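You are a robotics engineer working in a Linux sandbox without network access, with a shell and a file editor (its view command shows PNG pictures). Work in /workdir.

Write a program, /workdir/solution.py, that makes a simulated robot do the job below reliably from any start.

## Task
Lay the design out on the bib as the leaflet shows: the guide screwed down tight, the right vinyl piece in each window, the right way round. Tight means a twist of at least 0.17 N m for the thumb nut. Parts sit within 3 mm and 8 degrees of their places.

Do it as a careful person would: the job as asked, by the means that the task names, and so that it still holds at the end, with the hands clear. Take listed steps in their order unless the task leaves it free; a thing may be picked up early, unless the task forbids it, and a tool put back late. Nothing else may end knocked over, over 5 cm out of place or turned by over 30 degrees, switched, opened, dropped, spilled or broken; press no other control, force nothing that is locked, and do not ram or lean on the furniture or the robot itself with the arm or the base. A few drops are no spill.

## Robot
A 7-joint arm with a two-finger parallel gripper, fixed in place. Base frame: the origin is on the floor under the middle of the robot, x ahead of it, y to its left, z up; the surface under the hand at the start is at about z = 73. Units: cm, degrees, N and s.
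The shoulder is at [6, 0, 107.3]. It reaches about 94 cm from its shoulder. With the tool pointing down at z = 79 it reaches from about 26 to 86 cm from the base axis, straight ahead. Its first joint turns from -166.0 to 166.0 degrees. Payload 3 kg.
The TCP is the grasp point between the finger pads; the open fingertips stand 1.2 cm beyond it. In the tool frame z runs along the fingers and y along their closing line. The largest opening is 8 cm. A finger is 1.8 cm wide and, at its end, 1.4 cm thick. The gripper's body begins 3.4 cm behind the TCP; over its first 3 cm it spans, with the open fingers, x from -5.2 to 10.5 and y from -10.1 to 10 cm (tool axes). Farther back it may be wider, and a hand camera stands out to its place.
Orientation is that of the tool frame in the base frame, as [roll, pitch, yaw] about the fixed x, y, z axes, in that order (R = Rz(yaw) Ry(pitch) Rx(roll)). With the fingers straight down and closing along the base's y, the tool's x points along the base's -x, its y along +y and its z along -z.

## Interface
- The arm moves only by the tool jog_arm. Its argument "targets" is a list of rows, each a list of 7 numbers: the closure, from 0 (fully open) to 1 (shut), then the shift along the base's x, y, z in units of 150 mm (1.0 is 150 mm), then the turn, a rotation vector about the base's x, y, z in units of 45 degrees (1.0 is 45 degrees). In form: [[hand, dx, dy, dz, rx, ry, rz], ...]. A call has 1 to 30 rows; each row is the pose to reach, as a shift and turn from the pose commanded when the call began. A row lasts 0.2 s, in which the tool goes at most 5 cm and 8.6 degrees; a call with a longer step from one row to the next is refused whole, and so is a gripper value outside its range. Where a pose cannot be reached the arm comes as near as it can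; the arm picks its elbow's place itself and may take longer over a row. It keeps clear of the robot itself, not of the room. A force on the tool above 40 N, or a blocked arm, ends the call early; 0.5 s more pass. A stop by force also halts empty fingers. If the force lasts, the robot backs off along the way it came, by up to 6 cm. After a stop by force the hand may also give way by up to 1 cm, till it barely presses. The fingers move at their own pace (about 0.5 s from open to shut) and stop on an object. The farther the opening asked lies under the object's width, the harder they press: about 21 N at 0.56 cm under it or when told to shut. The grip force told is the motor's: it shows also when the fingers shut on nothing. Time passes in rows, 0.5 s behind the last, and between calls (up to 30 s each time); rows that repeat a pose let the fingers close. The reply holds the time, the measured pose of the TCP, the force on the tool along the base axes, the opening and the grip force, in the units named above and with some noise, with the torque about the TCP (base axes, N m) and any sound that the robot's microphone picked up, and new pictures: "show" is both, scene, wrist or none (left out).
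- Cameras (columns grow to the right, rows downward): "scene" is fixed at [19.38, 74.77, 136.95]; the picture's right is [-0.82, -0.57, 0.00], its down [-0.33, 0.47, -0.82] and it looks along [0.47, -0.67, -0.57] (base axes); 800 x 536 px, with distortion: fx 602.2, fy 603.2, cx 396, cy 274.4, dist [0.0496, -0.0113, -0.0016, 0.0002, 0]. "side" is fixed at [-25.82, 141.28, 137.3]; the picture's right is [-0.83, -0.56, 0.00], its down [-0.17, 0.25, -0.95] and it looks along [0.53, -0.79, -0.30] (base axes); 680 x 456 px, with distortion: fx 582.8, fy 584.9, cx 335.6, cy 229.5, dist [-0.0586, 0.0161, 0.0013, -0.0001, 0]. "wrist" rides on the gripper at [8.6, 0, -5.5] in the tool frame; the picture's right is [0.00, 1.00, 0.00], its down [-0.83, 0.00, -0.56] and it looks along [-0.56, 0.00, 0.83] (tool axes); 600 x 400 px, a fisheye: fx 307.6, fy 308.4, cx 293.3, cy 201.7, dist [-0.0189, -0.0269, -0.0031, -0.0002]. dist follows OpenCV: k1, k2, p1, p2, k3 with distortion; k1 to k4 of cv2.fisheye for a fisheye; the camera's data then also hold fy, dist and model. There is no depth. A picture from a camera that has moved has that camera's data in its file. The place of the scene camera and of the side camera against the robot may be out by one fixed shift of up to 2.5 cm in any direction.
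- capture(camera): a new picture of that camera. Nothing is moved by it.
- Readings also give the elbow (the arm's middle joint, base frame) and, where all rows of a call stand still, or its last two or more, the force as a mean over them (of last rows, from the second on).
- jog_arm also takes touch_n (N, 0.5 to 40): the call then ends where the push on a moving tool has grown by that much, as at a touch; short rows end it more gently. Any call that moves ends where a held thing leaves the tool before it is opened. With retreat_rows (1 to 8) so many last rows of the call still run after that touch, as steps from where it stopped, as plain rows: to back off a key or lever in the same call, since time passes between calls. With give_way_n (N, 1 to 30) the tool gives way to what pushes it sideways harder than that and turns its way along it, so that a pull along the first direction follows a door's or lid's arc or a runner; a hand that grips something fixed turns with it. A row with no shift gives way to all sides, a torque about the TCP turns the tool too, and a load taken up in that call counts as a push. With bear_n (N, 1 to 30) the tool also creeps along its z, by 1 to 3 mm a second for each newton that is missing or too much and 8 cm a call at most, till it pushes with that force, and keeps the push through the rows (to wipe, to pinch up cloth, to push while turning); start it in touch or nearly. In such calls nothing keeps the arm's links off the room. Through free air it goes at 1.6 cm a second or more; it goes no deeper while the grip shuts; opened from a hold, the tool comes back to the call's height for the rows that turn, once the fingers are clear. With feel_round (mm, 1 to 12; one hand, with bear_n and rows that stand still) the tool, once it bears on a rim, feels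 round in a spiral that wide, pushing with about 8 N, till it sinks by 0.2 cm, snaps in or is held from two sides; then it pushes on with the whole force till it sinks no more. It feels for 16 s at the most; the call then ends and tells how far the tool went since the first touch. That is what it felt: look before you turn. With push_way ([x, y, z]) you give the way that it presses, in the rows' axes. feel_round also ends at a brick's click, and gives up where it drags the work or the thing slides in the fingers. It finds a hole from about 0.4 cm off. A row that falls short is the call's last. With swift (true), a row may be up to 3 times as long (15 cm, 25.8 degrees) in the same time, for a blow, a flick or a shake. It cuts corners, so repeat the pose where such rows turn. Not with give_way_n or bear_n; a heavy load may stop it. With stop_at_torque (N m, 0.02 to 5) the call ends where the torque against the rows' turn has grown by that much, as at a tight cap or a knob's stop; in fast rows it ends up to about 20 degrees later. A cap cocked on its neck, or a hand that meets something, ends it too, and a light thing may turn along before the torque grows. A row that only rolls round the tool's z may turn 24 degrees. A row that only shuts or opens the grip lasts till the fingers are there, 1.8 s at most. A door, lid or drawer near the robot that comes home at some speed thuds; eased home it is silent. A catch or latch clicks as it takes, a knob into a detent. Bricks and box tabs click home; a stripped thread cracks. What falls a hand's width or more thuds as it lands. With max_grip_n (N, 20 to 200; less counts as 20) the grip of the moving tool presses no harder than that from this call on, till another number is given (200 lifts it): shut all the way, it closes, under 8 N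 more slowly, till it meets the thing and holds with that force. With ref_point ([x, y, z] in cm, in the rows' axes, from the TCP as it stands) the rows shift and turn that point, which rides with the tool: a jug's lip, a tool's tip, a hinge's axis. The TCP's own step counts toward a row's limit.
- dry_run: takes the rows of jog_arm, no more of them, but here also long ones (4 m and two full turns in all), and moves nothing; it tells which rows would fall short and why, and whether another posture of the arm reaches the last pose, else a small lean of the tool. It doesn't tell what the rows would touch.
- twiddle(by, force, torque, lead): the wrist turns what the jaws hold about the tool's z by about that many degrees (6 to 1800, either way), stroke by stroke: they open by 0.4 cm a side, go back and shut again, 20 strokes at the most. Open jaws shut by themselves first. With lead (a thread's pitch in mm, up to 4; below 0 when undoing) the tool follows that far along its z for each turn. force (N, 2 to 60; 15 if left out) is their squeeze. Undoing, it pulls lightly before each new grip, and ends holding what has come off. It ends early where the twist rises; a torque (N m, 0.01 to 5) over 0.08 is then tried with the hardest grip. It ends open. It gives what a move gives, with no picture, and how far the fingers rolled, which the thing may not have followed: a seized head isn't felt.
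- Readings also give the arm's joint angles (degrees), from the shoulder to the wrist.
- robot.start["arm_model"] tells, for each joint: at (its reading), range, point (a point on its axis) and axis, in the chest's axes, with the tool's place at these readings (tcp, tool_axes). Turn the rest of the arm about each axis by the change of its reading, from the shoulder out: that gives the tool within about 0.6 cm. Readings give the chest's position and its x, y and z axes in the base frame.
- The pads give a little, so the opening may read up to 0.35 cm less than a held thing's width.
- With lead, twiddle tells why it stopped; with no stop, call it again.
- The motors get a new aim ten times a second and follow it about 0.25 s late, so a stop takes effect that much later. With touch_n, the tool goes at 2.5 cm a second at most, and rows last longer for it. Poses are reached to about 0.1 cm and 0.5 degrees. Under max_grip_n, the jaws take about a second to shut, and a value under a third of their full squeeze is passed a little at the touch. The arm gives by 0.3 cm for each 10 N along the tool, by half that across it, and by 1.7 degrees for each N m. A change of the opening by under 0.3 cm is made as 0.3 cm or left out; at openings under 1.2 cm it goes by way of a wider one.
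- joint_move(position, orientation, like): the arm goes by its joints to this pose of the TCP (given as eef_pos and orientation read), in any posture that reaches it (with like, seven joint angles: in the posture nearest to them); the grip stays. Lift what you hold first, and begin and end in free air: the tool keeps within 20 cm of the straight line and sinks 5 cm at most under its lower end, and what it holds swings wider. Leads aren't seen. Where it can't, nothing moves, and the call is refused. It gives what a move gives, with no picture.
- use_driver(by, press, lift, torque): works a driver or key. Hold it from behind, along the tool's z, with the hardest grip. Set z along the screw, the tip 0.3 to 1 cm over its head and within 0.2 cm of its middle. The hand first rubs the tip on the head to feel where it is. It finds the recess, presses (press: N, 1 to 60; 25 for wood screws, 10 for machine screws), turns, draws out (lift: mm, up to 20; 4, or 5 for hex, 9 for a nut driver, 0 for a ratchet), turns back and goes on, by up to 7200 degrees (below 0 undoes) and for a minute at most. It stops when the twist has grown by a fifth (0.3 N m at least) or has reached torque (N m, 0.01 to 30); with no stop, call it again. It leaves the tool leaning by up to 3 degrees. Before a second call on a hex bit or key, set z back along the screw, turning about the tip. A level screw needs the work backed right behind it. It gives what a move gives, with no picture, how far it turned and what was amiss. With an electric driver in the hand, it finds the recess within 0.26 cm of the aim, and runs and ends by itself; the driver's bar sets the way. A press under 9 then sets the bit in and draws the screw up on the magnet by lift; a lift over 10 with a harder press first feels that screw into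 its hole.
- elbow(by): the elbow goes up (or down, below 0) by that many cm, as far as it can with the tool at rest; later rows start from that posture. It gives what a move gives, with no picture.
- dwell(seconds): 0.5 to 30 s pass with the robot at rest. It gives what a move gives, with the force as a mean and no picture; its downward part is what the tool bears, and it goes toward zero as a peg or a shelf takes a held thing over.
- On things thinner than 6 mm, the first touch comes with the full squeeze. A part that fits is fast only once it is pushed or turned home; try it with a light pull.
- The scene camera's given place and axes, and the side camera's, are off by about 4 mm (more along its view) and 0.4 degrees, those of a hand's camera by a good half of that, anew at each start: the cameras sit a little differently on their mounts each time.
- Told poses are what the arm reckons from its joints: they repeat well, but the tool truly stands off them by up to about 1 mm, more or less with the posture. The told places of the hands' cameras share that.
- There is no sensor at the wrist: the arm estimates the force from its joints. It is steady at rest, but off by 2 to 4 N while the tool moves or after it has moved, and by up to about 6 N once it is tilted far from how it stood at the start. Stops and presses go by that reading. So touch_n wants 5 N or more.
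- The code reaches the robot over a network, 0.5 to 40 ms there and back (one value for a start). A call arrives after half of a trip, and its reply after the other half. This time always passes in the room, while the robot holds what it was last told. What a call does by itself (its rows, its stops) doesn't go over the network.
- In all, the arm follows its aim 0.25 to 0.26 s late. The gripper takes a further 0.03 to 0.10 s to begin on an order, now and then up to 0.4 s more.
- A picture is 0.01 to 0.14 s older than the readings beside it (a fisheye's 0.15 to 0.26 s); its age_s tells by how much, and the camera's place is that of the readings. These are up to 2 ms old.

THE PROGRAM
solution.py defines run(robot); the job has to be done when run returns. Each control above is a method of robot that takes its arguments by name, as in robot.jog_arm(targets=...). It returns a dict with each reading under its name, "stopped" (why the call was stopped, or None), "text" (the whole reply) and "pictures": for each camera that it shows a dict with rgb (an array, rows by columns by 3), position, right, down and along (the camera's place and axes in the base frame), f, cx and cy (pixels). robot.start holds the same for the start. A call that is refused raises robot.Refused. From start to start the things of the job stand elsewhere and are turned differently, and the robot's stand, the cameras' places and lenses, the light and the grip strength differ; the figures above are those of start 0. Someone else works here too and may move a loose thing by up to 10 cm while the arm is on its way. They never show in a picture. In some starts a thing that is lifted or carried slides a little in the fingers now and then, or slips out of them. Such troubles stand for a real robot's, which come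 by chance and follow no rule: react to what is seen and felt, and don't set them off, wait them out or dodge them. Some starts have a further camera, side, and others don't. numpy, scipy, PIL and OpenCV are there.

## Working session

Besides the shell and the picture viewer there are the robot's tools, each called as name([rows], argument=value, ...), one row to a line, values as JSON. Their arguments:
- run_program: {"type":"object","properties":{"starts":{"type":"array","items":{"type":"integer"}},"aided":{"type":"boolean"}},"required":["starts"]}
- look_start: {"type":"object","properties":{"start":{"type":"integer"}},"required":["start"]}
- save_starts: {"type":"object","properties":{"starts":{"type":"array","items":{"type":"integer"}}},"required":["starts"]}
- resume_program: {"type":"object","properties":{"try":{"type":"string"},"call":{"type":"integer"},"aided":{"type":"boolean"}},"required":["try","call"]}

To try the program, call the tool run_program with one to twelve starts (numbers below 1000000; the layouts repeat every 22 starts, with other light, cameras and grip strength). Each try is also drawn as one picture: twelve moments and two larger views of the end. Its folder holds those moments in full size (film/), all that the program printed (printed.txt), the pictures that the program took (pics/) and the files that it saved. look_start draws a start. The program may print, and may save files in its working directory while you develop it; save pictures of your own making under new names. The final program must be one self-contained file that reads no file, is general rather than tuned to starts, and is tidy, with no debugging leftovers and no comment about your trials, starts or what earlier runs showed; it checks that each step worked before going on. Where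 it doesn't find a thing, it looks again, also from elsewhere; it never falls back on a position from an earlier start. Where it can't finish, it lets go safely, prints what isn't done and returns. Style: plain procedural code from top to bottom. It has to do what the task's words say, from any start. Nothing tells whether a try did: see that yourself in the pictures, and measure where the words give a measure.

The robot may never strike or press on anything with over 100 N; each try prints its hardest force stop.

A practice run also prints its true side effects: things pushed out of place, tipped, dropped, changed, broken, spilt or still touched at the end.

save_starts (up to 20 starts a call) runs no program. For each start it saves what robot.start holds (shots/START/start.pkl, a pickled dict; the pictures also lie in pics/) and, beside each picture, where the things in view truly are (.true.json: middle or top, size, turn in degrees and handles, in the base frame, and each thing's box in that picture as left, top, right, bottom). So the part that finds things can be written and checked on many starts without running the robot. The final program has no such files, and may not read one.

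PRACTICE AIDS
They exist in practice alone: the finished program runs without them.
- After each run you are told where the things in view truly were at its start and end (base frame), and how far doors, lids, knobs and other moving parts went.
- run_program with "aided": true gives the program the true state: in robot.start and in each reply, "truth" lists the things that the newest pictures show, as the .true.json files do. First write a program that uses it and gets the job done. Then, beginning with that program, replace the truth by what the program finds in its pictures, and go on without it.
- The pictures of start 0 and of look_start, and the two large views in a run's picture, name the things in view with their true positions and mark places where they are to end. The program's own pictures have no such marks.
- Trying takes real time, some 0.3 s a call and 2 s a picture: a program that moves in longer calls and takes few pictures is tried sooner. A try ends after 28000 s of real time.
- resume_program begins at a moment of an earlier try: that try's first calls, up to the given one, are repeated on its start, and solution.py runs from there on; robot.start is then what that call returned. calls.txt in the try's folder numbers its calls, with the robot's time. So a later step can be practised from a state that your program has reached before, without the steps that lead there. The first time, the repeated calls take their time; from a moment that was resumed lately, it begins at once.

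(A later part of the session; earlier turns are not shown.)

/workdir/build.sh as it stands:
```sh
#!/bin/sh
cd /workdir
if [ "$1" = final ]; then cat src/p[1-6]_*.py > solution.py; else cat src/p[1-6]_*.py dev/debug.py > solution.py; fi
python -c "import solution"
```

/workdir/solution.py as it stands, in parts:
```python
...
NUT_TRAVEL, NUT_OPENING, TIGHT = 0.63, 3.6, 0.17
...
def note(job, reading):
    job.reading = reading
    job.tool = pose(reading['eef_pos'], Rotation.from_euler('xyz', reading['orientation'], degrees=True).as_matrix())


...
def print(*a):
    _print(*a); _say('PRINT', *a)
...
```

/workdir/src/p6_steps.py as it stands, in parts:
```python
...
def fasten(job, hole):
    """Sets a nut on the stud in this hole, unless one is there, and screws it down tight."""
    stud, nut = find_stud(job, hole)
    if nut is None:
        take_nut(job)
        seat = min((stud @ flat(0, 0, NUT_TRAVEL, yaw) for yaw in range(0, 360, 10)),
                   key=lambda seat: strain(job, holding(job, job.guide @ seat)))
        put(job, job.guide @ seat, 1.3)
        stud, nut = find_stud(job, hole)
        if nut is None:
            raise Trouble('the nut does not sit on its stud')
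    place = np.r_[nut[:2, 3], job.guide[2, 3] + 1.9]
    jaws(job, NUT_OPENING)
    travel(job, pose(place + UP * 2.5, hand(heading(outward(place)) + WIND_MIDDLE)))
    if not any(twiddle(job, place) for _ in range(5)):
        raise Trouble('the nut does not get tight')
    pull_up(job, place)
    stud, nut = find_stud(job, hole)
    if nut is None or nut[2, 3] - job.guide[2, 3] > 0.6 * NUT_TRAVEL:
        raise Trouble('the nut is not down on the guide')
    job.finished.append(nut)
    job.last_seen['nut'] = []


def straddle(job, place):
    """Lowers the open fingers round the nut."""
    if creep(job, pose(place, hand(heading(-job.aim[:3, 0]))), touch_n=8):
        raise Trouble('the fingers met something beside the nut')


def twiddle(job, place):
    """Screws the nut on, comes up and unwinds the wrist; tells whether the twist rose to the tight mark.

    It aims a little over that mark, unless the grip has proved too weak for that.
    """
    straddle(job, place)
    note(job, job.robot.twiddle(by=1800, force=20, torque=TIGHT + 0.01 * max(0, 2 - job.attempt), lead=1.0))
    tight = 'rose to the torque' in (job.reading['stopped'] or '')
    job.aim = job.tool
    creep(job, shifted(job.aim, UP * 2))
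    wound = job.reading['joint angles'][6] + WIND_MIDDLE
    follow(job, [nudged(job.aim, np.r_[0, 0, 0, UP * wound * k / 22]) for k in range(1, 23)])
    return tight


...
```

```bash
cd /workdir && ./build.sh final && (python -m pyflakes solution.py 2>/dev/null || true) && python - <<'EOF'
import ast,re,collections
src=open('/workdir/solution.py').read(); t=ast.parse(src)
names=collections.Counter(n.id for n in ast.walk(t) if isinstance(n,ast.Name) and isinstance(n.ctx,ast.Load))
defs=[n.name for n in t.body if isinstance(n,(ast.FunctionDef,ast.ClassDef))]+[n.id for s in t.body if isinstance(s,ast.Assign) for tg in s.targets for n in ast.walk(tg) if isinstance(n,ast.Name)]+[a.asname or a.name for s in t.body if isinstance(s,(ast.Import,ast.ImportFrom)) for a in s.names]
print('unused', [d for d in defs if not names[d]])
for f in ast.walk(t):
    if isinstance(f,ast.FunctionDef):
        st={n.id for n in ast.walk(f) if isinstance(n,ast.Name) and isinstance(n.ctx,ast.Store)}|{a.arg for a in f.args.args}
        ld={n.id for n in ast.walk(f) if isinstance(n,ast.Name) and isinstance(n.ctx,ast.Load)}
        if st-ld-{'_'}: print(f.name, st-ld)
print(len(src.splitlines()), max(map(len,src.splitlines())), re.findall(r'open\(|truth|pickle|sleep', src))
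EOF
sed -n '/^# A nut.s frame/,/^# The jig/p' solution.py; sed -n '/^def plan_grasp/,/^def check_hold/p;/^def bare_place/,/^# ------/p' solution.py
```

```text
unused ['run']
guide_outline {'eye'}
jig_outline {'eye'}
1230 120 []
# A nut's frame lies under the middle of its hub. Set on its stud, it stands NUT_TRAVEL over the guide. TIGHT is in N m.
NUT_RADIUS, NUT_HEIGHT, NUT_HOLE, NUT_HUE = 1.21, 1.36, 0.36, 42
HUB_RADIUS, HUB_HEIGHT = 0.69, 0.37
HUB = np.array([(-HUB_RADIUS, -HUB_RADIUS, 0), (HUB_RADIUS, HUB_RADIUS, HUB_HEIGHT)])
NUT_MIDDLE = (HUB_HEIGHT + NUT_HEIGHT) / 2
NUT_TRAVEL, NUT_OPENING, TIGHT = 0.63, 3.6, 0.17
NUT_FLIP = pose(UP * 2 * NUT_MIDDLE, rotation((0, 180, 0)))
# The ways a nut can lie, against an upright one in its place: on its hub, upside down, and on its rim.
NUT_LIES = [np.eye(4), pose(UP * NUT_HEIGHT, rotation((180, 0, 0))),
            *(flat(0, 0, 0, yaw) @ pose((0, 0.8, NUT_RADIUS), rotation((90, 0, 0))) for yaw in range(0, 360, 30))]
# The hand's turns against a nut on its rim, with their cost: across the rim from the plain end, from the hub's, or by
# both ends. The first lets the hand stand it up; the others serve to bring it to where there is room for that.
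RIM_TURNS = {90: 0, 270: 10, 0: 12, 180: 12}


def nut_outline(eye):
    """The outline of the nut's knurled body, with the rim of the end in sight and, unless it is edge on, the hole."""
    near, far = (arc(0, 0, NUT_RADIUS, NUT_RADIUS, way - 80, way + 80, 17) for way in (heading(eye), heading(-eye)))
    back, front, hole = (HUB_HEIGHT, NUT_HEIGHT, NUT_HEIGHT) if eye[2] > NUT_MIDDLE else (NUT_HEIGHT, HUB_HEIGHT, 0)
    rims = np.concatenate([edge_loop(rim, z, tint, 9)[:-1]
                           for rim, z, tint in ((near, back, -BLUE), (near, front, GREY), (far, front, -BLUE))])
    rims = rims[~behind(HUB, eye, rims[:, 0], 0)]
    if abs(eye[2] - NUT_MIDDLE) > 0.25 * np.linalg.norm(eye):
        return np.concatenate([rims, edge_loop(arc(0, 0, NUT_HOLE, NUT_HOLE, 0, 340, 18), hole, -GREY, 1)])
    sides = arc(0, 0, NUT_RADIUS, NUT_RADIUS, heading(eye) - 90, heading(eye) + 90, 2)
    return np.concatenate([rims, *(edge_row((x, y, back), (x, y, front), (x, y, 0), -BLUE, 0.15) for x, y in sides)])


# The jig's frame lies in the middle of its underside, with the bib's point toward -y. SEAT is the guide's place on it.
def plan_grasp(job, name, thing, target, shot):
    """The turn, pitch and roll of the handiest grasp; a tab that is taken askew turns square to the jaws."""
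    yaw, rolls, best_pitch = heading(thing[:3, 0]), [0], 27 * (thing[2, 2] < -0.7)
    if name == 'nut':
        pads = np.array([(x, side * y, 0) for x, y, side in product((-1, 0, 1), np.arange(1.9, 3.4, 0.1), (-1, 1))])
        turns = {turn: 400 * clutter(shot, carried(flat(*thing[:3, 3], yaw + turn), pads))
                 for turn in range(0, 360, 10)} if slope(thing) < 45 else dict(RIM_TURNS)
    elif name == 'guide':
        turns = {turn: 0.1 * abs(skew(turn)) for turn in range(0, 360, 5)}
    else:
        turns, rolls = {turn: abs(skew(turn)) for turn in range(0, 360, 5) if abs(skew(turn)) <= 35}, range(-12, 13, 3)
    for turn, tried in product(turns, job.blocked):
        turns[turn] += 40 * (abs(skew(yaw + turn - tried)) < 22)
    pitches = {pitch: abs(pitch - best_pitch) / 2 + (pitch - best_pitch) ** 2 / 100 for pitch in range(-39, 40, 3)}
    grasps = sorted((turns[turn] + pitches[pitch] + 4 * abs(roll), turn, pitch, roll)
                    for turn, pitch, roll in product(turns, pitches, rolls))
    best = (np.inf,)
    for cost, turn, pitch, roll in grasps:
        if cost >= best[0]:
            break
        cost += strain(job, grasp_pose(name, thing, turn, pitch, roll))
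        if name != 'nut' and cost < best[0]:
            held_turn = turn if name == 'guide' else turn - skew(turn)
            cost += min(strain(job, grasp_pose(name, target, held_turn, pitch, 0)), 200 if name == 'guide' else 25)
        best = min(best, (cost, turn, pitch, roll))
    if best[0] == np.inf:
        raise Trouble(f'the {name} is out of reach')
    return best[1:]


def check_hold(job, play=0.01):
def bare_place(job):
    """With a thing in the fingers: looks over the desk near the robot and gives the middle of its barest patch."""
    middle = np.array([38, job.jig[1, 3] + 10, DESK])
    look_at(job, middle, 36, pitch=0)
    shot = check_hold(job)
    ground = np.array([(x, y, 0) for x, y in product(range(-30, 31), repeat=2) if np.hypot(x, y) < 30]) * BARE / 30
    return min((middle + (x, y, 0) for x, y in product((-2, 2), range(-16, 17, 4))),
               key=lambda place: clutter(shot, place + ground))


def take_anew(job, name, target):
    """Sets the held piece down on bare desk, and takes it again in a handier way."""
    place = bare_place(job)
    places = [flat(*place, heading(target[:3, 0]) + turn) for turn in (0, 30, -30, 60, -60, 90, -90, 180)]
    put(job, min(places, key=lambda place: strain(job, shifted(holding(job, place), UP * 2)) > 4), 0.8)
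    pick_up(job, name, target)


def turn_over(job):
    """Sets a fallen nut down on bare desk, as near upright as the hand can pitch it, and lets it settle."""
    if job.bare is None:
        job.bare = bare_place(job)
    yaw = heading(outward(job.bare)) + WIND_MIDDLE - 90
    turns = [hand(yaw, pitch) @ job.in_hand[:3, :3] for pitch in range(-51, 1, 3)]
    places = [pose(job.bare - UP * (LOOKS['nut'].body @ turn[2]).min(), turn) for turn in turns]
    put(job, max(places, key=lambda place: place[2, 2] - (strain(job, holding(job, place)) == np.inf) * 2), 0.8)


def take_nut(job):
    """Takes a nut by its rim with its hub down; one that has fallen over is turned over till it stands."""
    for _ in range(5):
        pick_up(job, 'nut', None)
        if is_upright(job.tool @ job.in_hand):
            job.bare = None
            return
        turn_over(job)
    raise Trouble('the nut does not get upright')


# ---------------------------------------------------------------- the steps
```

```bash
cd /workdir && python - <<'EOF'
def sub(path, old, new):
    s = open(path).read()
    assert s.count(old) == 1, (path, old, s.count(old))
    open(path, 'w').write(s.replace(old, new))
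sub('src/p6_steps.py', '''def twiddle(job, place):
    """Screws the nut on, comes up and unwinds the wrist; tells whether the twist rose to the tight mark.

    It aims a little over that mark, unless the grip has proved too weak for that.
    """
    straddle(job, place)
    note(job, job.robot.twiddle(by=1800, force=20, torque=TIGHT + 0.01 * max(0, 2 - job.attempt), lead=1.0))
''', '''def twiddle(job, place, torque):
    """Screws the nut on, comes up and unwinds the wrist; tells whether the twist rose to that torque."""
    straddle(job, place)
    note(job, job.robot.twiddle(by=1800, force=20, torque=torque, lead=1.0))
''')
sub('src/p6_steps.py', '''    if not any(twiddle(job, place) for _ in range(5)):
''', '''    # The aim lies a little over the tight mark, unless the grip is too weak for that.
    if not any(twiddle(job, place, TIGHT + extra) for extra in [0.02] * 6 + [0.01, 0.01, 0, 0]):
''')
EOF
./build.sh final && awk 'length>120' solution.py; cp solution.py final_060.py; rm -rf src_bak_060; cp -r src src_bak_060; md5sum solution.py
```

```text
b9bff6b54a1b7dc4deaf2fe1ca1369e0  solution.py
```

run_program(starts=[4400,4401,4402,4403,4404,4405,4406,4407,4408,4409,4410])

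```text
start 4400: the program ran to its end; ended at 1343 s after 552 calls; force stops 0; side effects: none; picture: runs/060_start4400/film.png
truly, at the start (base frame, cm): pressing jig middle [67.9, 3.4, 75.0], turned -91.0 degrees; vinyl letter middle [61.5, -17.6, 74.5], turned 168.0 degrees; vinyl letter middle [42.0, -12.1, 74.0], turned -134.0 degrees; vinyl heart motif middle [70.6, -19.9, 74.5], turned -15.0 degrees; vinyl letter middle [82.1, -22.9, 74.5], turned 95.0 degrees; vinyl letter middle [81.6, -35.6, 74.5], turned 39.0 degrees; vinyl diamond motif middle [75.2, -28.4, 74.5], turned 53.0 degrees; vinyl letter middle [82.6, -29.6, 74.5], turned 63.0 degrees; vinyl flower motif middle [67.0, -27.1, 74.5], turned -177.0 degrees; placement guide middle [69.3, 40.9, 75.0], turned -179.0 degrees; thumb nut middle [58.1, 28.6, 74.2], turned 43.0 degrees; thumb nut middle [81.7, 28.6, 74.2], turned -94.0 degrees; vinyl star motif middle [59.2, -28.0, 74.5], turned -98.0 degrees
truly, at the end (base frame, cm): pressing jig middle [67.8, 3.4, 75.0], turned -91.0 degrees; vinyl letter middle [70.9, -0.3, 76.4], turned -91.0 degrees; vinyl letter middle [71.2, 7.0, 76.4], turned -91.0 degrees; vinyl heart motif middle [64.8, 3.5, 76.4], turned -91.0 degrees; vinyl letter middle [70.9, -3.8, 76.4], turned -92.0 degrees; vinyl letter middle [71.2, 10.6, 76.4], turned -91.0 degrees; vinyl diamond motif middle [66.0, -0.1, 76.4], turned -92.0 degrees; vinyl letter middle [71.1, 3.3, 76.4], turned -91.0 degrees; vinyl flower motif middle [66.2, 7.1, 76.4], turned -91.0 degrees; placement guide middle [69.2, 3.4, 76.9], turned -91.0 degrees; thumb nut middle [63.1, -6.7, 76.5], turned 17.0 degrees; thumb nut middle [63.6, 13.7, 76.5], turned -57.0 degrees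; vinyl star motif middle [59.2, -28.0, 74.5], turned -98.0 degrees; transfer tray middle [70.0, -28.0, 73.6], turned -90.0 degrees
Mishap: the nut is no longer where it was.
Done.

start 4401: the program ran to its end; ended at 1382 s after 550 calls; force stops 0; side effects: none; picture: runs/060_start4401/film.png
truly, at the start (base frame, cm): pressing jig middle [70.9, 9.8, 75.0], turned -87.0 degrees; vinyl letter middle [42.1, -11.8, 74.0], turned -77.0 degrees; vinyl letter middle [49.7, -10.4, 74.0], turned -177.0 degrees; vinyl heart motif middle [67.4, -13.6, 74.5], turned 103.0 degrees; vinyl letter middle [75.7, -13.4, 74.5], turned 13.0 degrees; vinyl letter middle [75.2, -33.1, 74.5], turned -45.0 degrees; vinyl diamond motif middle [83.2, -29.7, 74.5], turned -148.0 degrees; vinyl letter middle [72.0, -21.5, 74.5], turned 155.0 degrees; vinyl flower motif middle [78.2, -19.9, 74.5], turned 47.0 degrees; placement guide middle [69.7, 46.4, 75.0], turned 178.0 degrees; thumb nut middle [61.0, 32.8, 74.2], turned 138.0 degrees; thumb nut middle [74.2, 33.9, 74.2], turned 88.0 degrees; vinyl star motif middle [59.2, -23.0, 74.5], turned -98.0 degrees; transfer tray middle [70.0, -23.0, 73.6], turned -90.0 degrees; vinyl ring motif middle [66.4, -30.2, 74.5], turned -85.0 degrees
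truly, at the end (base frame, cm): pressing jig middle [70.8, 9.8, 75.0], turned -87.0 degrees; vinyl letter middle [74.2, 6.4, 76.4], turned -86.0 degrees; vinyl letter middle [73.9, 13.6, 76.4], turned -87.0 degrees; vinyl heart motif middle [67.8, 9.6, 76.4], turned -87.0 degrees; vinyl letter middle [74.5, 2.8, 76.4], turned -86.0 degrees; vinyl letter middle [73.6, 17.2, 76.4], turned -87.0 degrees; vinyl diamond motif middle [69.3, 6.0, 76.4], turned -87.0 degrees; vinyl letter middle [74.0, 10.0, 76.4], turned -86.0 degrees; vinyl flower motif middle [68.9, 13.2, 76.4], turned -87.0 degrees; placement guide middle [72.2, 9.9, 76.9], turned -87.0 degrees; thumb nut middle [66.9, -0.6, 76.5], turned 73.0 degrees; thumb nut middle [65.7, 19.8, 76.5], turned 74.0 degrees; vinyl star motif middle [59.2, -23.0, 74.5], turned -98.0 degrees
Mishap: the guide is no longer where it was.
Done.

start 4402: the program ran to its end; ended at 1340 s after 535 calls; force stops 0; side effects: none; picture: runs/060_start4402/film.png
truly, at the start (base frame, cm): pressing jig middle [71.3, 9.7, 75.0], turned 81.0 degrees; vinyl letter middle [59.6, -30.3, 74.5], turned 111.0 degrees; vinyl letter middle [53.6, -7.8, 74.0], turned 146.0 degrees; vinyl heart motif middle [66.4, -15.8, 74.5], turned -80.0 degrees; vinyl letter middle [74.3, -32.1, 74.5], turned -29.0 degrees; vinyl letter middle [81.0, -30.5, 74.5], turned 15.0 degrees; vinyl diamond motif middle [73.6, -23.0, 74.5], turned -87.0 degrees; vinyl letter middle [77.0, -15.9, 74.5], turned 118.0 degrees; vinyl flower motif middle [83.5, -23.1, 74.5], turned 163.0 degrees; placement guide middle [68.7, 47.2, 75.0], turned -177.0 degrees; thumb nut middle [59.9, 33.4, 74.2], turned -157.0 degrees; thumb nut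 middle [76.3, 36.1, 74.2], turned 26.0 degrees; vinyl star motif middle [59.2, -23.0, 74.5], turned -98.0 degrees; vinyl ring motif middle [66.4, -30.2, 74.5], turned -85.0 degrees; transfer tray middle [70.0, -23.0, 73.6], turned -90.0 degrees
truly, at the end (base frame, cm): pressing jig middle [71.2, 9.7, 75.0], turned 81.0 degrees; vinyl letter middle [68.7, 13.7, 76.4], turned 81.0 degrees; vinyl letter middle [67.5, 6.7, 76.4], turned 81.0 degrees; vinyl heart motif middle [74.2, 9.2, 76.4], turned 81.0 degrees; vinyl letter middle [69.2, 17.3, 76.4], turned 81.0 degrees; vinyl letter middle [67.0, 3.1, 76.4], turned 81.0 degrees; vinyl diamond motif middle [73.7, 13.0, 76.4], turned 81.0 degrees; vinyl letter middle [68.1, 10.2, 76.4], turned 81.0 degrees; vinyl flower motif middle [72.5, 5.9, 76.4], turned 81.0 degrees; placement guide middle [69.9, 9.9, 76.9], turned 81.0 degrees; thumb nut middle [77.3, 19.1, 76.5], turned 154.0 degrees; thumb nut middle [74.1, -1.1, 76.5], turned -5.0 degrees; vinyl star motif middle [59.2, -23.0, 74.5], turned -98.0 degrees
Done.

start 4403: the program ran to its end; ended at 1291 s after 522 calls; force stops 0; side effects: none; picture: runs/060_start4403/film.png
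truly, at the start (base frame, cm): pressing jig middle [71.9, 4.3, 75.0], turned -91.0 degrees; vinyl letter middle [48.3, -15.7, 74.0], turned 6.0 degrees; vinyl letter middle [61.8, -19.2, 74.5], turned -119.0 degrees; vinyl heart motif middle [80.0, -21.4, 74.5], turned 83.0 degrees; vinyl letter middle [67.4, -18.1, 74.5], turned 10.0 degrees; vinyl letter middle [67.5, -29.9, 74.5], turned -40.0 degrees; vinyl diamond motif middle [73.6, -28.0, 74.5], turned -87.0 degrees; vinyl letter middle [80.6, -28.1, 74.5], turned 145.0 degrees; vinyl flower motif middle [73.7, -18.1, 74.5], turned -149.0 degrees; placement guide middle [68.3, 39.7, 75.0], turned 179.0 degrees; thumb nut middle [59.8, 28.1, 74.2], turned -1.0 degrees; thumb nut middle [77.6, 28.6, 74.2], turned 42.0 degrees
truly, at the end (base frame, cm): pressing jig middle [71.8, 4.3, 75.0], turned -90.0 degrees; vinyl letter middle [75.0, 0.6, 76.4], turned -90.0 degrees; vinyl letter middle [75.0, 7.7, 76.4], turned -90.0 degrees; vinyl heart motif middle [68.9, 4.2, 76.4], turned -90.0 degrees; vinyl letter middle [75.0, -3.0, 76.4], turned -90.0 degrees; vinyl letter middle [75.1, 11.4, 76.4], turned -90.0 degrees; vinyl diamond motif middle [70.0, 0.7, 76.4], turned -90.0 degrees; vinyl letter middle [75.1, 4.3, 76.4], turned -90.0 degrees; vinyl flower motif middle [70.0, 7.8, 76.4], turned -90.0 degrees; placement guide middle [73.2, 4.2, 76.9], turned -90.0 degrees; thumb nut middle [67.3, -5.9, 76.5], turned -51.0 degrees; thumb nut middle [67.4, 14.5, 76.5], turned 51.0 degrees; vinyl star motif middle [59.2, -28.0, 74.5], turned -98.0 degrees; guide tray middle [68.2, 36.6, 73.6], turned -91.0 degrees
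Done.

start 4404: the program ran to its end; ended at 1328 s after 533 calls; force stops 0; side effects: none; picture: runs/060_start4404/film.png
truly, at the start (base frame, cm): pressing jig middle [64.4, 17.9, 75.0], turned -7.0 degrees; vinyl letter middle [59.1, -3.7, 74.5], turned -40.0 degrees; vinyl letter middle [58.8, -18.8, 74.5], turned -153.0 degrees; vinyl heart motif middle [67.7, -7.2, 74.5], turned -77.0 degrees; vinyl letter middle [66.4, -13.0, 74.5], turned -94.0 degrees; vinyl letter middle [81.5, -16.1, 74.5], turned -36.0 degrees; vinyl diamond motif middle [79.3, -22.0, 74.5], turned -9.0 degrees; vinyl letter middle [73.0, -23.8, 74.5], turned -95.0 degrees; vinyl flower motif middle [79.8, -4.3, 74.5], turned 176.0 degrees; placement guide middle [70.0, 55.1, 75.0], turned -180.0 degrees; thumb nut middle [62.4, 42.0, 74.2], turned -122.0 degrees; thumb nut middle [75.0, 42.8, 74.2], turned 90.0 degrees; vinyl star motif middle [59.2, -13.0, 74.5], turned -98.0 degrees
truly, at the end (base frame, cm): pressing jig middle [64.3, 17.8, 75.0], turned -7.0 degrees; vinyl letter middle [68.3, 20.6, 76.4], turned -7.0 degrees; vinyl letter middle [61.2, 21.5, 76.4], turned -7.0 degrees; vinyl heart motif middle [64.0, 14.8, 76.4], turned -7.0 degrees; vinyl letter middle [71.9, 20.1, 76.4], turned -7.0 degrees; vinyl letter middle [57.5, 21.9, 76.4], turned -7.0 degrees; vinyl diamond motif middle [67.8, 15.6, 76.4], turned -7.0 degrees; vinyl letter middle [64.7, 21.0, 76.4], turned -7.0 degrees; vinyl flower motif middle [60.5, 16.5, 76.4], turned -7.0 degrees; placement guide middle [64.5, 19.2, 76.9], turned -7.0 degrees; thumb nut middle [73.9, 12.1, 76.5], turned -166.0 degrees; thumb nut middle [53.6, 14.6, 76.5], turned 84.0 degrees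; vinyl star motif middle [59.2, -13.0, 74.5], turned -98.0 degrees
Done.

start 4405: the program ran to its end; ended at 1350 s after 548 calls; force stops 0; side effects: none; picture: runs/060_start4405/film.png
truly, at the start (base frame, cm): pressing jig middle [62.5, 0.4, 75.0], turned -160.0 degrees; vinyl letter middle [41.0, -34.7, 74.0], turned -82.0 degrees; vinyl letter middle [51.5, -34.6, 74.0], turned 100.0 degrees; vinyl heart motif middle [66.4, -25.8, 74.5], turned -80.0 degrees; vinyl letter middle [82.4, -37.8, 74.5], turned 46.0 degrees; vinyl letter middle [75.0, -23.0, 74.5], turned 166.0 degrees; vinyl diamond motif middle [69.9, -34.9, 74.5], turned -28.0 degrees; vinyl letter middle [77.0, -40.6, 74.5], turned -5.0 degrees; vinyl flower motif middle [83.3, -25.8, 74.5], turned 77.0 degrees; placement guide middle [71.1, 39.6, 75.0], turned 179.0 degrees; thumb nut middle [60.5, 29.2, 74.2], turned -92.0 degrees; thumb nut middle [80.0, 28.0, 74.2], turned -28.0 degrees; vinyl star motif middle [59.2, -33.0, 74.5], turned -98.0 degrees
truly, at the end (base frame, cm): pressing jig middle [62.5, 0.4, 75.0], turned -161.0 degrees; vinyl letter middle [60.1, -3.8, 76.4], turned -161.0 degrees; vinyl letter middle [66.9, -1.5, 76.4], turned -161.0 degrees; vinyl heart motif middle [61.5, 3.2, 76.4], turned -161.0 degrees; vinyl letter middle [56.7, -5.0, 76.4], turned -161.0 degrees; vinyl letter middle [70.3, -0.3, 76.4], turned -161.0 degrees; vinyl diamond motif middle [58.4, 1.0, 76.4], turned -160.0 degrees; vinyl letter middle [63.5, -2.6, 76.4], turned -161.0 degrees; vinyl flower motif middle [65.3, 3.3, 76.4], turned -160.0 degrees; placement guide middle [62.9, -0.9, 76.9], turned -161.0 degrees; thumb nut middle [51.4, 1.2, 76.5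], turned -109.0 degrees; thumb nut middle [70.6, 8.0, 76.5], turned -18.0 degrees; vinyl star motif middle [59.2, -33.0, 74.5], turned -98.0 degrees
Mishap: the nut is no longer where it was.
Done.

start 4406: the program ran to its end; ended at 1320 s after 531 calls; force stops 0; side effects: none; picture: runs/060_start4406/film.png
truly, at the start (base frame, cm): pressing jig middle [64.3, 10.9, 75.0], turned -3.0 degrees; vinyl letter middle [54.6, -6.3, 74.0], turned -79.0 degrees; vinyl letter middle [42.9, -8.9, 74.0], turned -83.0 degrees; vinyl heart motif middle [63.6, -15.3, 74.5], turned 175.0 degrees; vinyl letter middle [66.4, -23.0, 74.5], turned -94.0 degrees; vinyl letter middle [80.9, -14.5, 74.5], turned 72.0 degrees; vinyl diamond motif middle [78.3, -21.7, 74.5], turned -123.0 degrees; vinyl letter middle [72.9, -29.6, 74.5], turned 148.0 degrees; vinyl flower motif middle [79.3, -28.2, 74.5], turned 7.0 degrees; placement guide middle [68.4, 44.3, 75.0], turned -180.0 degrees; thumb nut middle [63.5, 31.9, 74.2], turned 90.0 degrees; thumb nut middle [79.8, 31.6, 74.2], turned 108.0 degrees; vinyl star motif middle [59.2, -23.0, 74.5], turned -98.0 degrees; vinyl ring motif middle [66.4, -30.2, 74.5], turned -85.0 degrees; transfer tray middle [70.0, -23.0, 73.6], turned -90.0 degrees
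truly, at the end (base frame, cm): pressing jig middle [64.3, 10.9, 75.0], turned -3.0 degrees; vinyl letter middle [68.1, 13.9, 76.4], turned -3.0 degrees; vinyl letter middle [60.9, 14.3, 76.4], turned -3.0 degrees; vinyl heart motif middle [64.2, 7.9, 76.4], turned -2.0 degrees; vinyl letter middle [71.7, 13.8, 76.4], turned -3.0 degrees; vinyl letter middle [57.2, 14.4, 76.4], turned -2.0 degrees; vinyl diamond motif middle [67.9, 8.9, 76.4], turned -3.0 degrees; vinyl letter middle [64.5, 14.1, 76.4], turned -2.0 degrees; vinyl flower motif middle [60.8, 9.3, 76.4], turned -3.0 degrees; placement guide middle [64.4, 12.3, 76.9], turned -3.0 degrees; thumb nut middle [74.3, 5.9, 76.5], turned 57.0 degrees; thumb nut middle [53.9, 6.9, 76.5], turned 123.0 degrees; guide tray middle [68.4, 41.2, 73.6], turned -90.0 degrees; vinyl star motif middle [59.2, -23.0, 74.5], turned -98.0 degrees
Done.

start 4407: the program ran to its end; ended at 1311 s after 533 calls; force stops 0; side effects: none; picture: runs/060_start4407/film.png
truly, at the start (base frame, cm): pressing jig middle [60.5, 7.0, 75.0], turned -162.0 degrees; vinyl letter middle [60.5, -30.7, 74.5], turned 44.0 degrees; vinyl letter middle [45.9, -21.6, 74.0], turned 126.0 degrees; vinyl heart motif middle [66.2, -18.0, 74.5], turned -113.0 degrees; vinyl letter middle [66.4, -23.0, 74.5], turned -94.0 degrees; vinyl letter middle [81.9, -23.2, 74.5], turned -102.0 degrees; vinyl diamond motif middle [83.1, -14.7, 74.5], turned 56.0 degrees; vinyl letter middle [80.9, -28.9, 74.5], turned 175.0 degrees; vinyl flower motif middle [72.6, -26.4, 74.5], turned 25.0 degrees; placement guide middle [68.2, 46.7, 75.0], turned 176.0 degrees; thumb nut middle [64.1, 26.8, 73.7], turned 81.0 degrees;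 thumb nut middle [80.8, 34.8, 74.2], turned 45.0 degrees; vinyl star motif middle [59.2, -23.0, 74.5], turned -98.0 degrees; vinyl ring motif middle [66.4, -30.2, 74.5], turned -85.0 degrees; transfer tray middle [70.0, -23.0, 73.6], turned -90.0 degrees
truly, at the end (base frame, cm): pressing jig middle [60.4, 7.0, 75.0], turned -162.0 degrees; vinyl letter middle [58.1, 2.9, 76.4], turned -162.0 degrees; vinyl letter middle [64.9, 5.1, 76.4], turned -162.0 degrees; vinyl heart motif middle [59.6, 9.9, 76.4], turned -162.0 degrees; vinyl letter middle [54.6, 1.7, 76.4], turned -162.0 degrees; vinyl letter middle [68.3, 6.2, 76.4], turned -162.0 degrees; vinyl diamond motif middle [56.5, 7.6, 76.4], turned -162.0 degrees; vinyl letter middle [61.4, 4.0, 76.4], turned -162.0 degrees; vinyl flower motif middle [63.4, 9.9, 76.4], turned -162.0 degrees; placement guide middle [60.9, 5.7, 76.9], turned -162.0 degrees; thumb nut middle [68.7, 14.5, 76.5], turned 79.0 degrees; thumb nut middle [49.3, 8.1, 76.5], turned 82.0 degrees; vinyl star motif middle [59.2, -23.0, 74.5], turned -98.0 degrees; transfer tray middle [70.0, -23.0, 73.6], turned -90.0 degrees
Done.

start 4408: the program ran to its end; ended at 1321 s after 537 calls; force stops 0; side effects: none; picture: runs/060_start4408/film.png
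truly, at the start (base frame, cm): pressing jig middle [66.9, 11.2, 75.0], turned -91.0 degrees; vinyl letter middle [37.6, -18.6, 74.0], turned -51.0 degrees; vinyl letter middle [47.5, -7.1, 74.0], turned 84.0 degrees; vinyl heart motif middle [81.4, -15.2, 74.5], turned -100.0 degrees; vinyl letter middle [76.0, -32.8, 74.5], turned -25.0 degrees; vinyl letter middle [63.9, -14.7, 74.5], turned 173.0 degrees; vinyl diamond motif middle [77.3, -26.3, 74.5], turned 42.0 degrees; vinyl letter middle [83.2, -31.8, 74.5], turned -65.0 degrees; vinyl flower motif middle [78.7, -20.6, 74.5], turned 90.0 degrees; placement guide middle [69.2, 47.5, 75.0], turned 176.0 degrees; thumb nut middle [63.5, 35.5, 74.2], turned 86.0 degrees; thumb nut middle [72.3, 34.3, 74.2], turned -66.0 degrees
truly, at the end (base frame, cm): pressing jig middle [66.8, 11.2, 75.0], turned -90.0 degrees; vinyl letter middle [69.9, 7.5, 76.4], turned -90.0 degrees; vinyl letter middle [70.0, 14.8, 76.4], turned -91.0 degrees; vinyl heart motif middle [63.8, 11.2, 76.4], turned -90.0 degrees; vinyl letter middle [70.0, 3.9, 76.4], turned -91.0 degrees; vinyl letter middle [70.0, 18.4, 76.4], turned -90.0 degrees; vinyl diamond motif middle [65.0, 7.6, 76.4], turned -90.0 degrees; vinyl letter middle [70.0, 11.2, 76.4], turned -90.0 degrees; vinyl flower motif middle [65.1, 14.9, 76.4], turned -90.0 degrees; placement guide middle [68.2, 11.2, 76.9], turned -90.0 degrees; thumb nut middle [62.2, 1.0, 76.5], turned 58.0 degrees; thumb nut middle [62.4, 21.4, 76.5], turned -84.0 degrees; vinyl star motif middle [59.2, -23.0, 74.5], turned -98.0 degrees
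Done.

start 4409: the program ran to its end; ended at 1355 s after 539 calls; force stops 0; side effects: none; picture: runs/060_start4409/film.png
truly, at the start (base frame, cm): pressing jig middle [61.0, 3.1, 75.0], turned -171.0 degrees; vinyl letter middle [49.0, -28.3, 74.0], turned 62.0 degrees; vinyl letter middle [59.9, -19.3, 74.5], turned -160.0 degrees; vinyl heart motif middle [73.1, -25.2, 74.5], turned -11.0 degrees; vinyl letter middle [79.4, -31.3, 74.5], turned -5.0 degrees; vinyl letter middle [80.4, -23.7, 74.5], turned 180.0 degrees; vinyl diamond motif middle [65.8, -28.7, 74.5], turned -13.0 degrees; vinyl letter middle [72.9, -37.8, 74.5], turned 163.0 degrees; vinyl flower motif middle [82.1, -37.3, 74.5], turned -98.0 degrees; placement guide middle [72.9, 44.5, 75.0], turned 178.0 degrees; thumb nut middle [62.4, 22.3, 73.7], turned -173.0 degrees; thumb nut middle [79.4, 33.7, 74.2], turned -170.0 degrees; vinyl star motif middle [59.2, -28.0, 74.5], turned -98.0 degrees; vinyl ring motif middle [66.4, -35.2, 74.5], turned -85.0 degrees; transfer tray middle [70.0, -28.0, 73.6], turned -90.0 degrees
truly, at the end (base frame, cm): pressing jig middle [60.9, 3.1, 75.0], turned -172.0 degrees; vinyl letter middle [57.7, -0.7, 76.4], turned -171.0 degrees; vinyl letter middle [64.9, 0.4, 76.4], turned -172.0 degrees; vinyl heart motif middle [60.4, 6.0, 76.4], turned -172.0 degrees; vinyl letter middle [54.2, -1.2, 76.4], turned -171.0 degrees; vinyl letter middle [68.5, 0.9, 76.4], turned -172.0 degrees; vinyl diamond motif middle [57.1, 4.2, 76.4], turned -172.0 degrees; vinyl letter middle [61.4, -0.1, 76.4], turned -172.0 degrees; vinyl flower motif middle [64.2, 5.3, 76.4], turned -172.0 degrees; placement guide middle [61.1, 1.7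, 76.9], turned -172.0 degrees; thumb nut middle [70.3, 9.0, 76.5], turned 160.0 degrees; thumb nut middle [50.1, 6.0, 76.5], turned -163.0 degrees; vinyl star motif middle [59.2, -28.0, 74.5], turned -98.0 degrees; transfer tray middle [70.0, -28.0, 73.6], turned -90.0 degrees
Done.

start 4410: the program ran to its end; ended at 1389 s after 569 calls; force stops 1, the hardest at 40 N; side effects: none; picture: runs/060_start4410/film.png
truly, at the start (base frame, cm): pressing jig middle [68.1, 11.1, 75.0], turned -88.0 degrees; vinyl letter middle [50.1, -12.5, 74.0], turned 86.0 degrees; vinyl letter middle [40.4, -14.1, 74.0], turned -106.0 degrees; vinyl heart motif middle [72.8, -19.4, 74.5], turned 59.0 degrees; vinyl letter middle [66.4, -23.0, 74.5], turned -94.0 degrees; vinyl letter middle [78.4, -13.9, 74.5], turned 106.0 degrees; vinyl diamond motif middle [71.8, -28.4, 74.5], turned 179.0 degrees; vinyl letter middle [79.1, -29.8, 74.5], turned -82.0 degrees; vinyl flower motif middle [80.0, -19.3, 74.5], turned 169.0 degrees; placement guide middle [71.5, 46.7, 75.0], turned -8.0 degrees; thumb nut middle [59.1, 33.8, 74.2], turned 156.0 degrees; thumb nut middle [73.8, 34.9, 74.2], turned 88.0 degrees; vinyl star motif middle [59.2, -23.0, 74.5], turned -98.0 degrees; transfer tray middle [70.0, -23.0, 73.6], turned -90.0 degrees
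truly, at the end (base frame, cm): pressing jig middle [68.1, 11.1, 75.0], turned -88.0 degrees; vinyl letter middle [71.5, 7.6, 76.4], turned -88.0 degrees; vinyl letter middle [71.3, 14.8, 76.4], turned -88.0 degrees; vinyl heart motif middle [65.2, 11.0, 76.4], turned -88.0 degrees; vinyl letter middle [71.6, 4.1, 76.4], turned -88.0 degrees; vinyl letter middle [71.2, 18.5, 76.4], turned -88.0 degrees; vinyl diamond motif middle [66.5, 7.5, 76.4], turned -88.0 degrees; vinyl letter middle [71.4, 11.2, 76.4], turned -88.0 degrees; vinyl flower motif middle [66.3, 14.7, 76.4], turned -88.0 degrees; placement guide middle [69.6, 11.2, 76.9], turned -88.0 degrees; thumb nut middle [63.9, 0.8, 76.5], turned 103.0 degrees; thumb nut middle [63.3, 21.2, 76.5], turned 77.0 degrees; vinyl star motif middle [59.2, -23.0, 74.5], turned -98.0 degrees
Mishap: the fingers do not come off the guide.
Mishap: the C is no longer where it was.
Done.
```

```bash
cd /workdir; md5sum solution.py final_060.py; wc -l solution.py; ls runs/060_start4410; cat runs/060_start4410/printed.txt; grep -n -i "force\|stop" runs/060_start4410/calls.txt | head -20; wc -l runs/060_start4410/calls.txt
```

```text
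b9bff6b54a1b7dc4deaf2fe1ca1369e0  solution.py
b9bff6b54a1b7dc4deaf2fe1ca1369e0  final_060.py
1228 solution.py
calls.txt
film
film.png
pics
printed.txt
solution.py
Mishap: the fingers do not come off the guide.
Mishap: the C is no longer where it was.
Done.
569 runs/060_start4410/calls.txt
```

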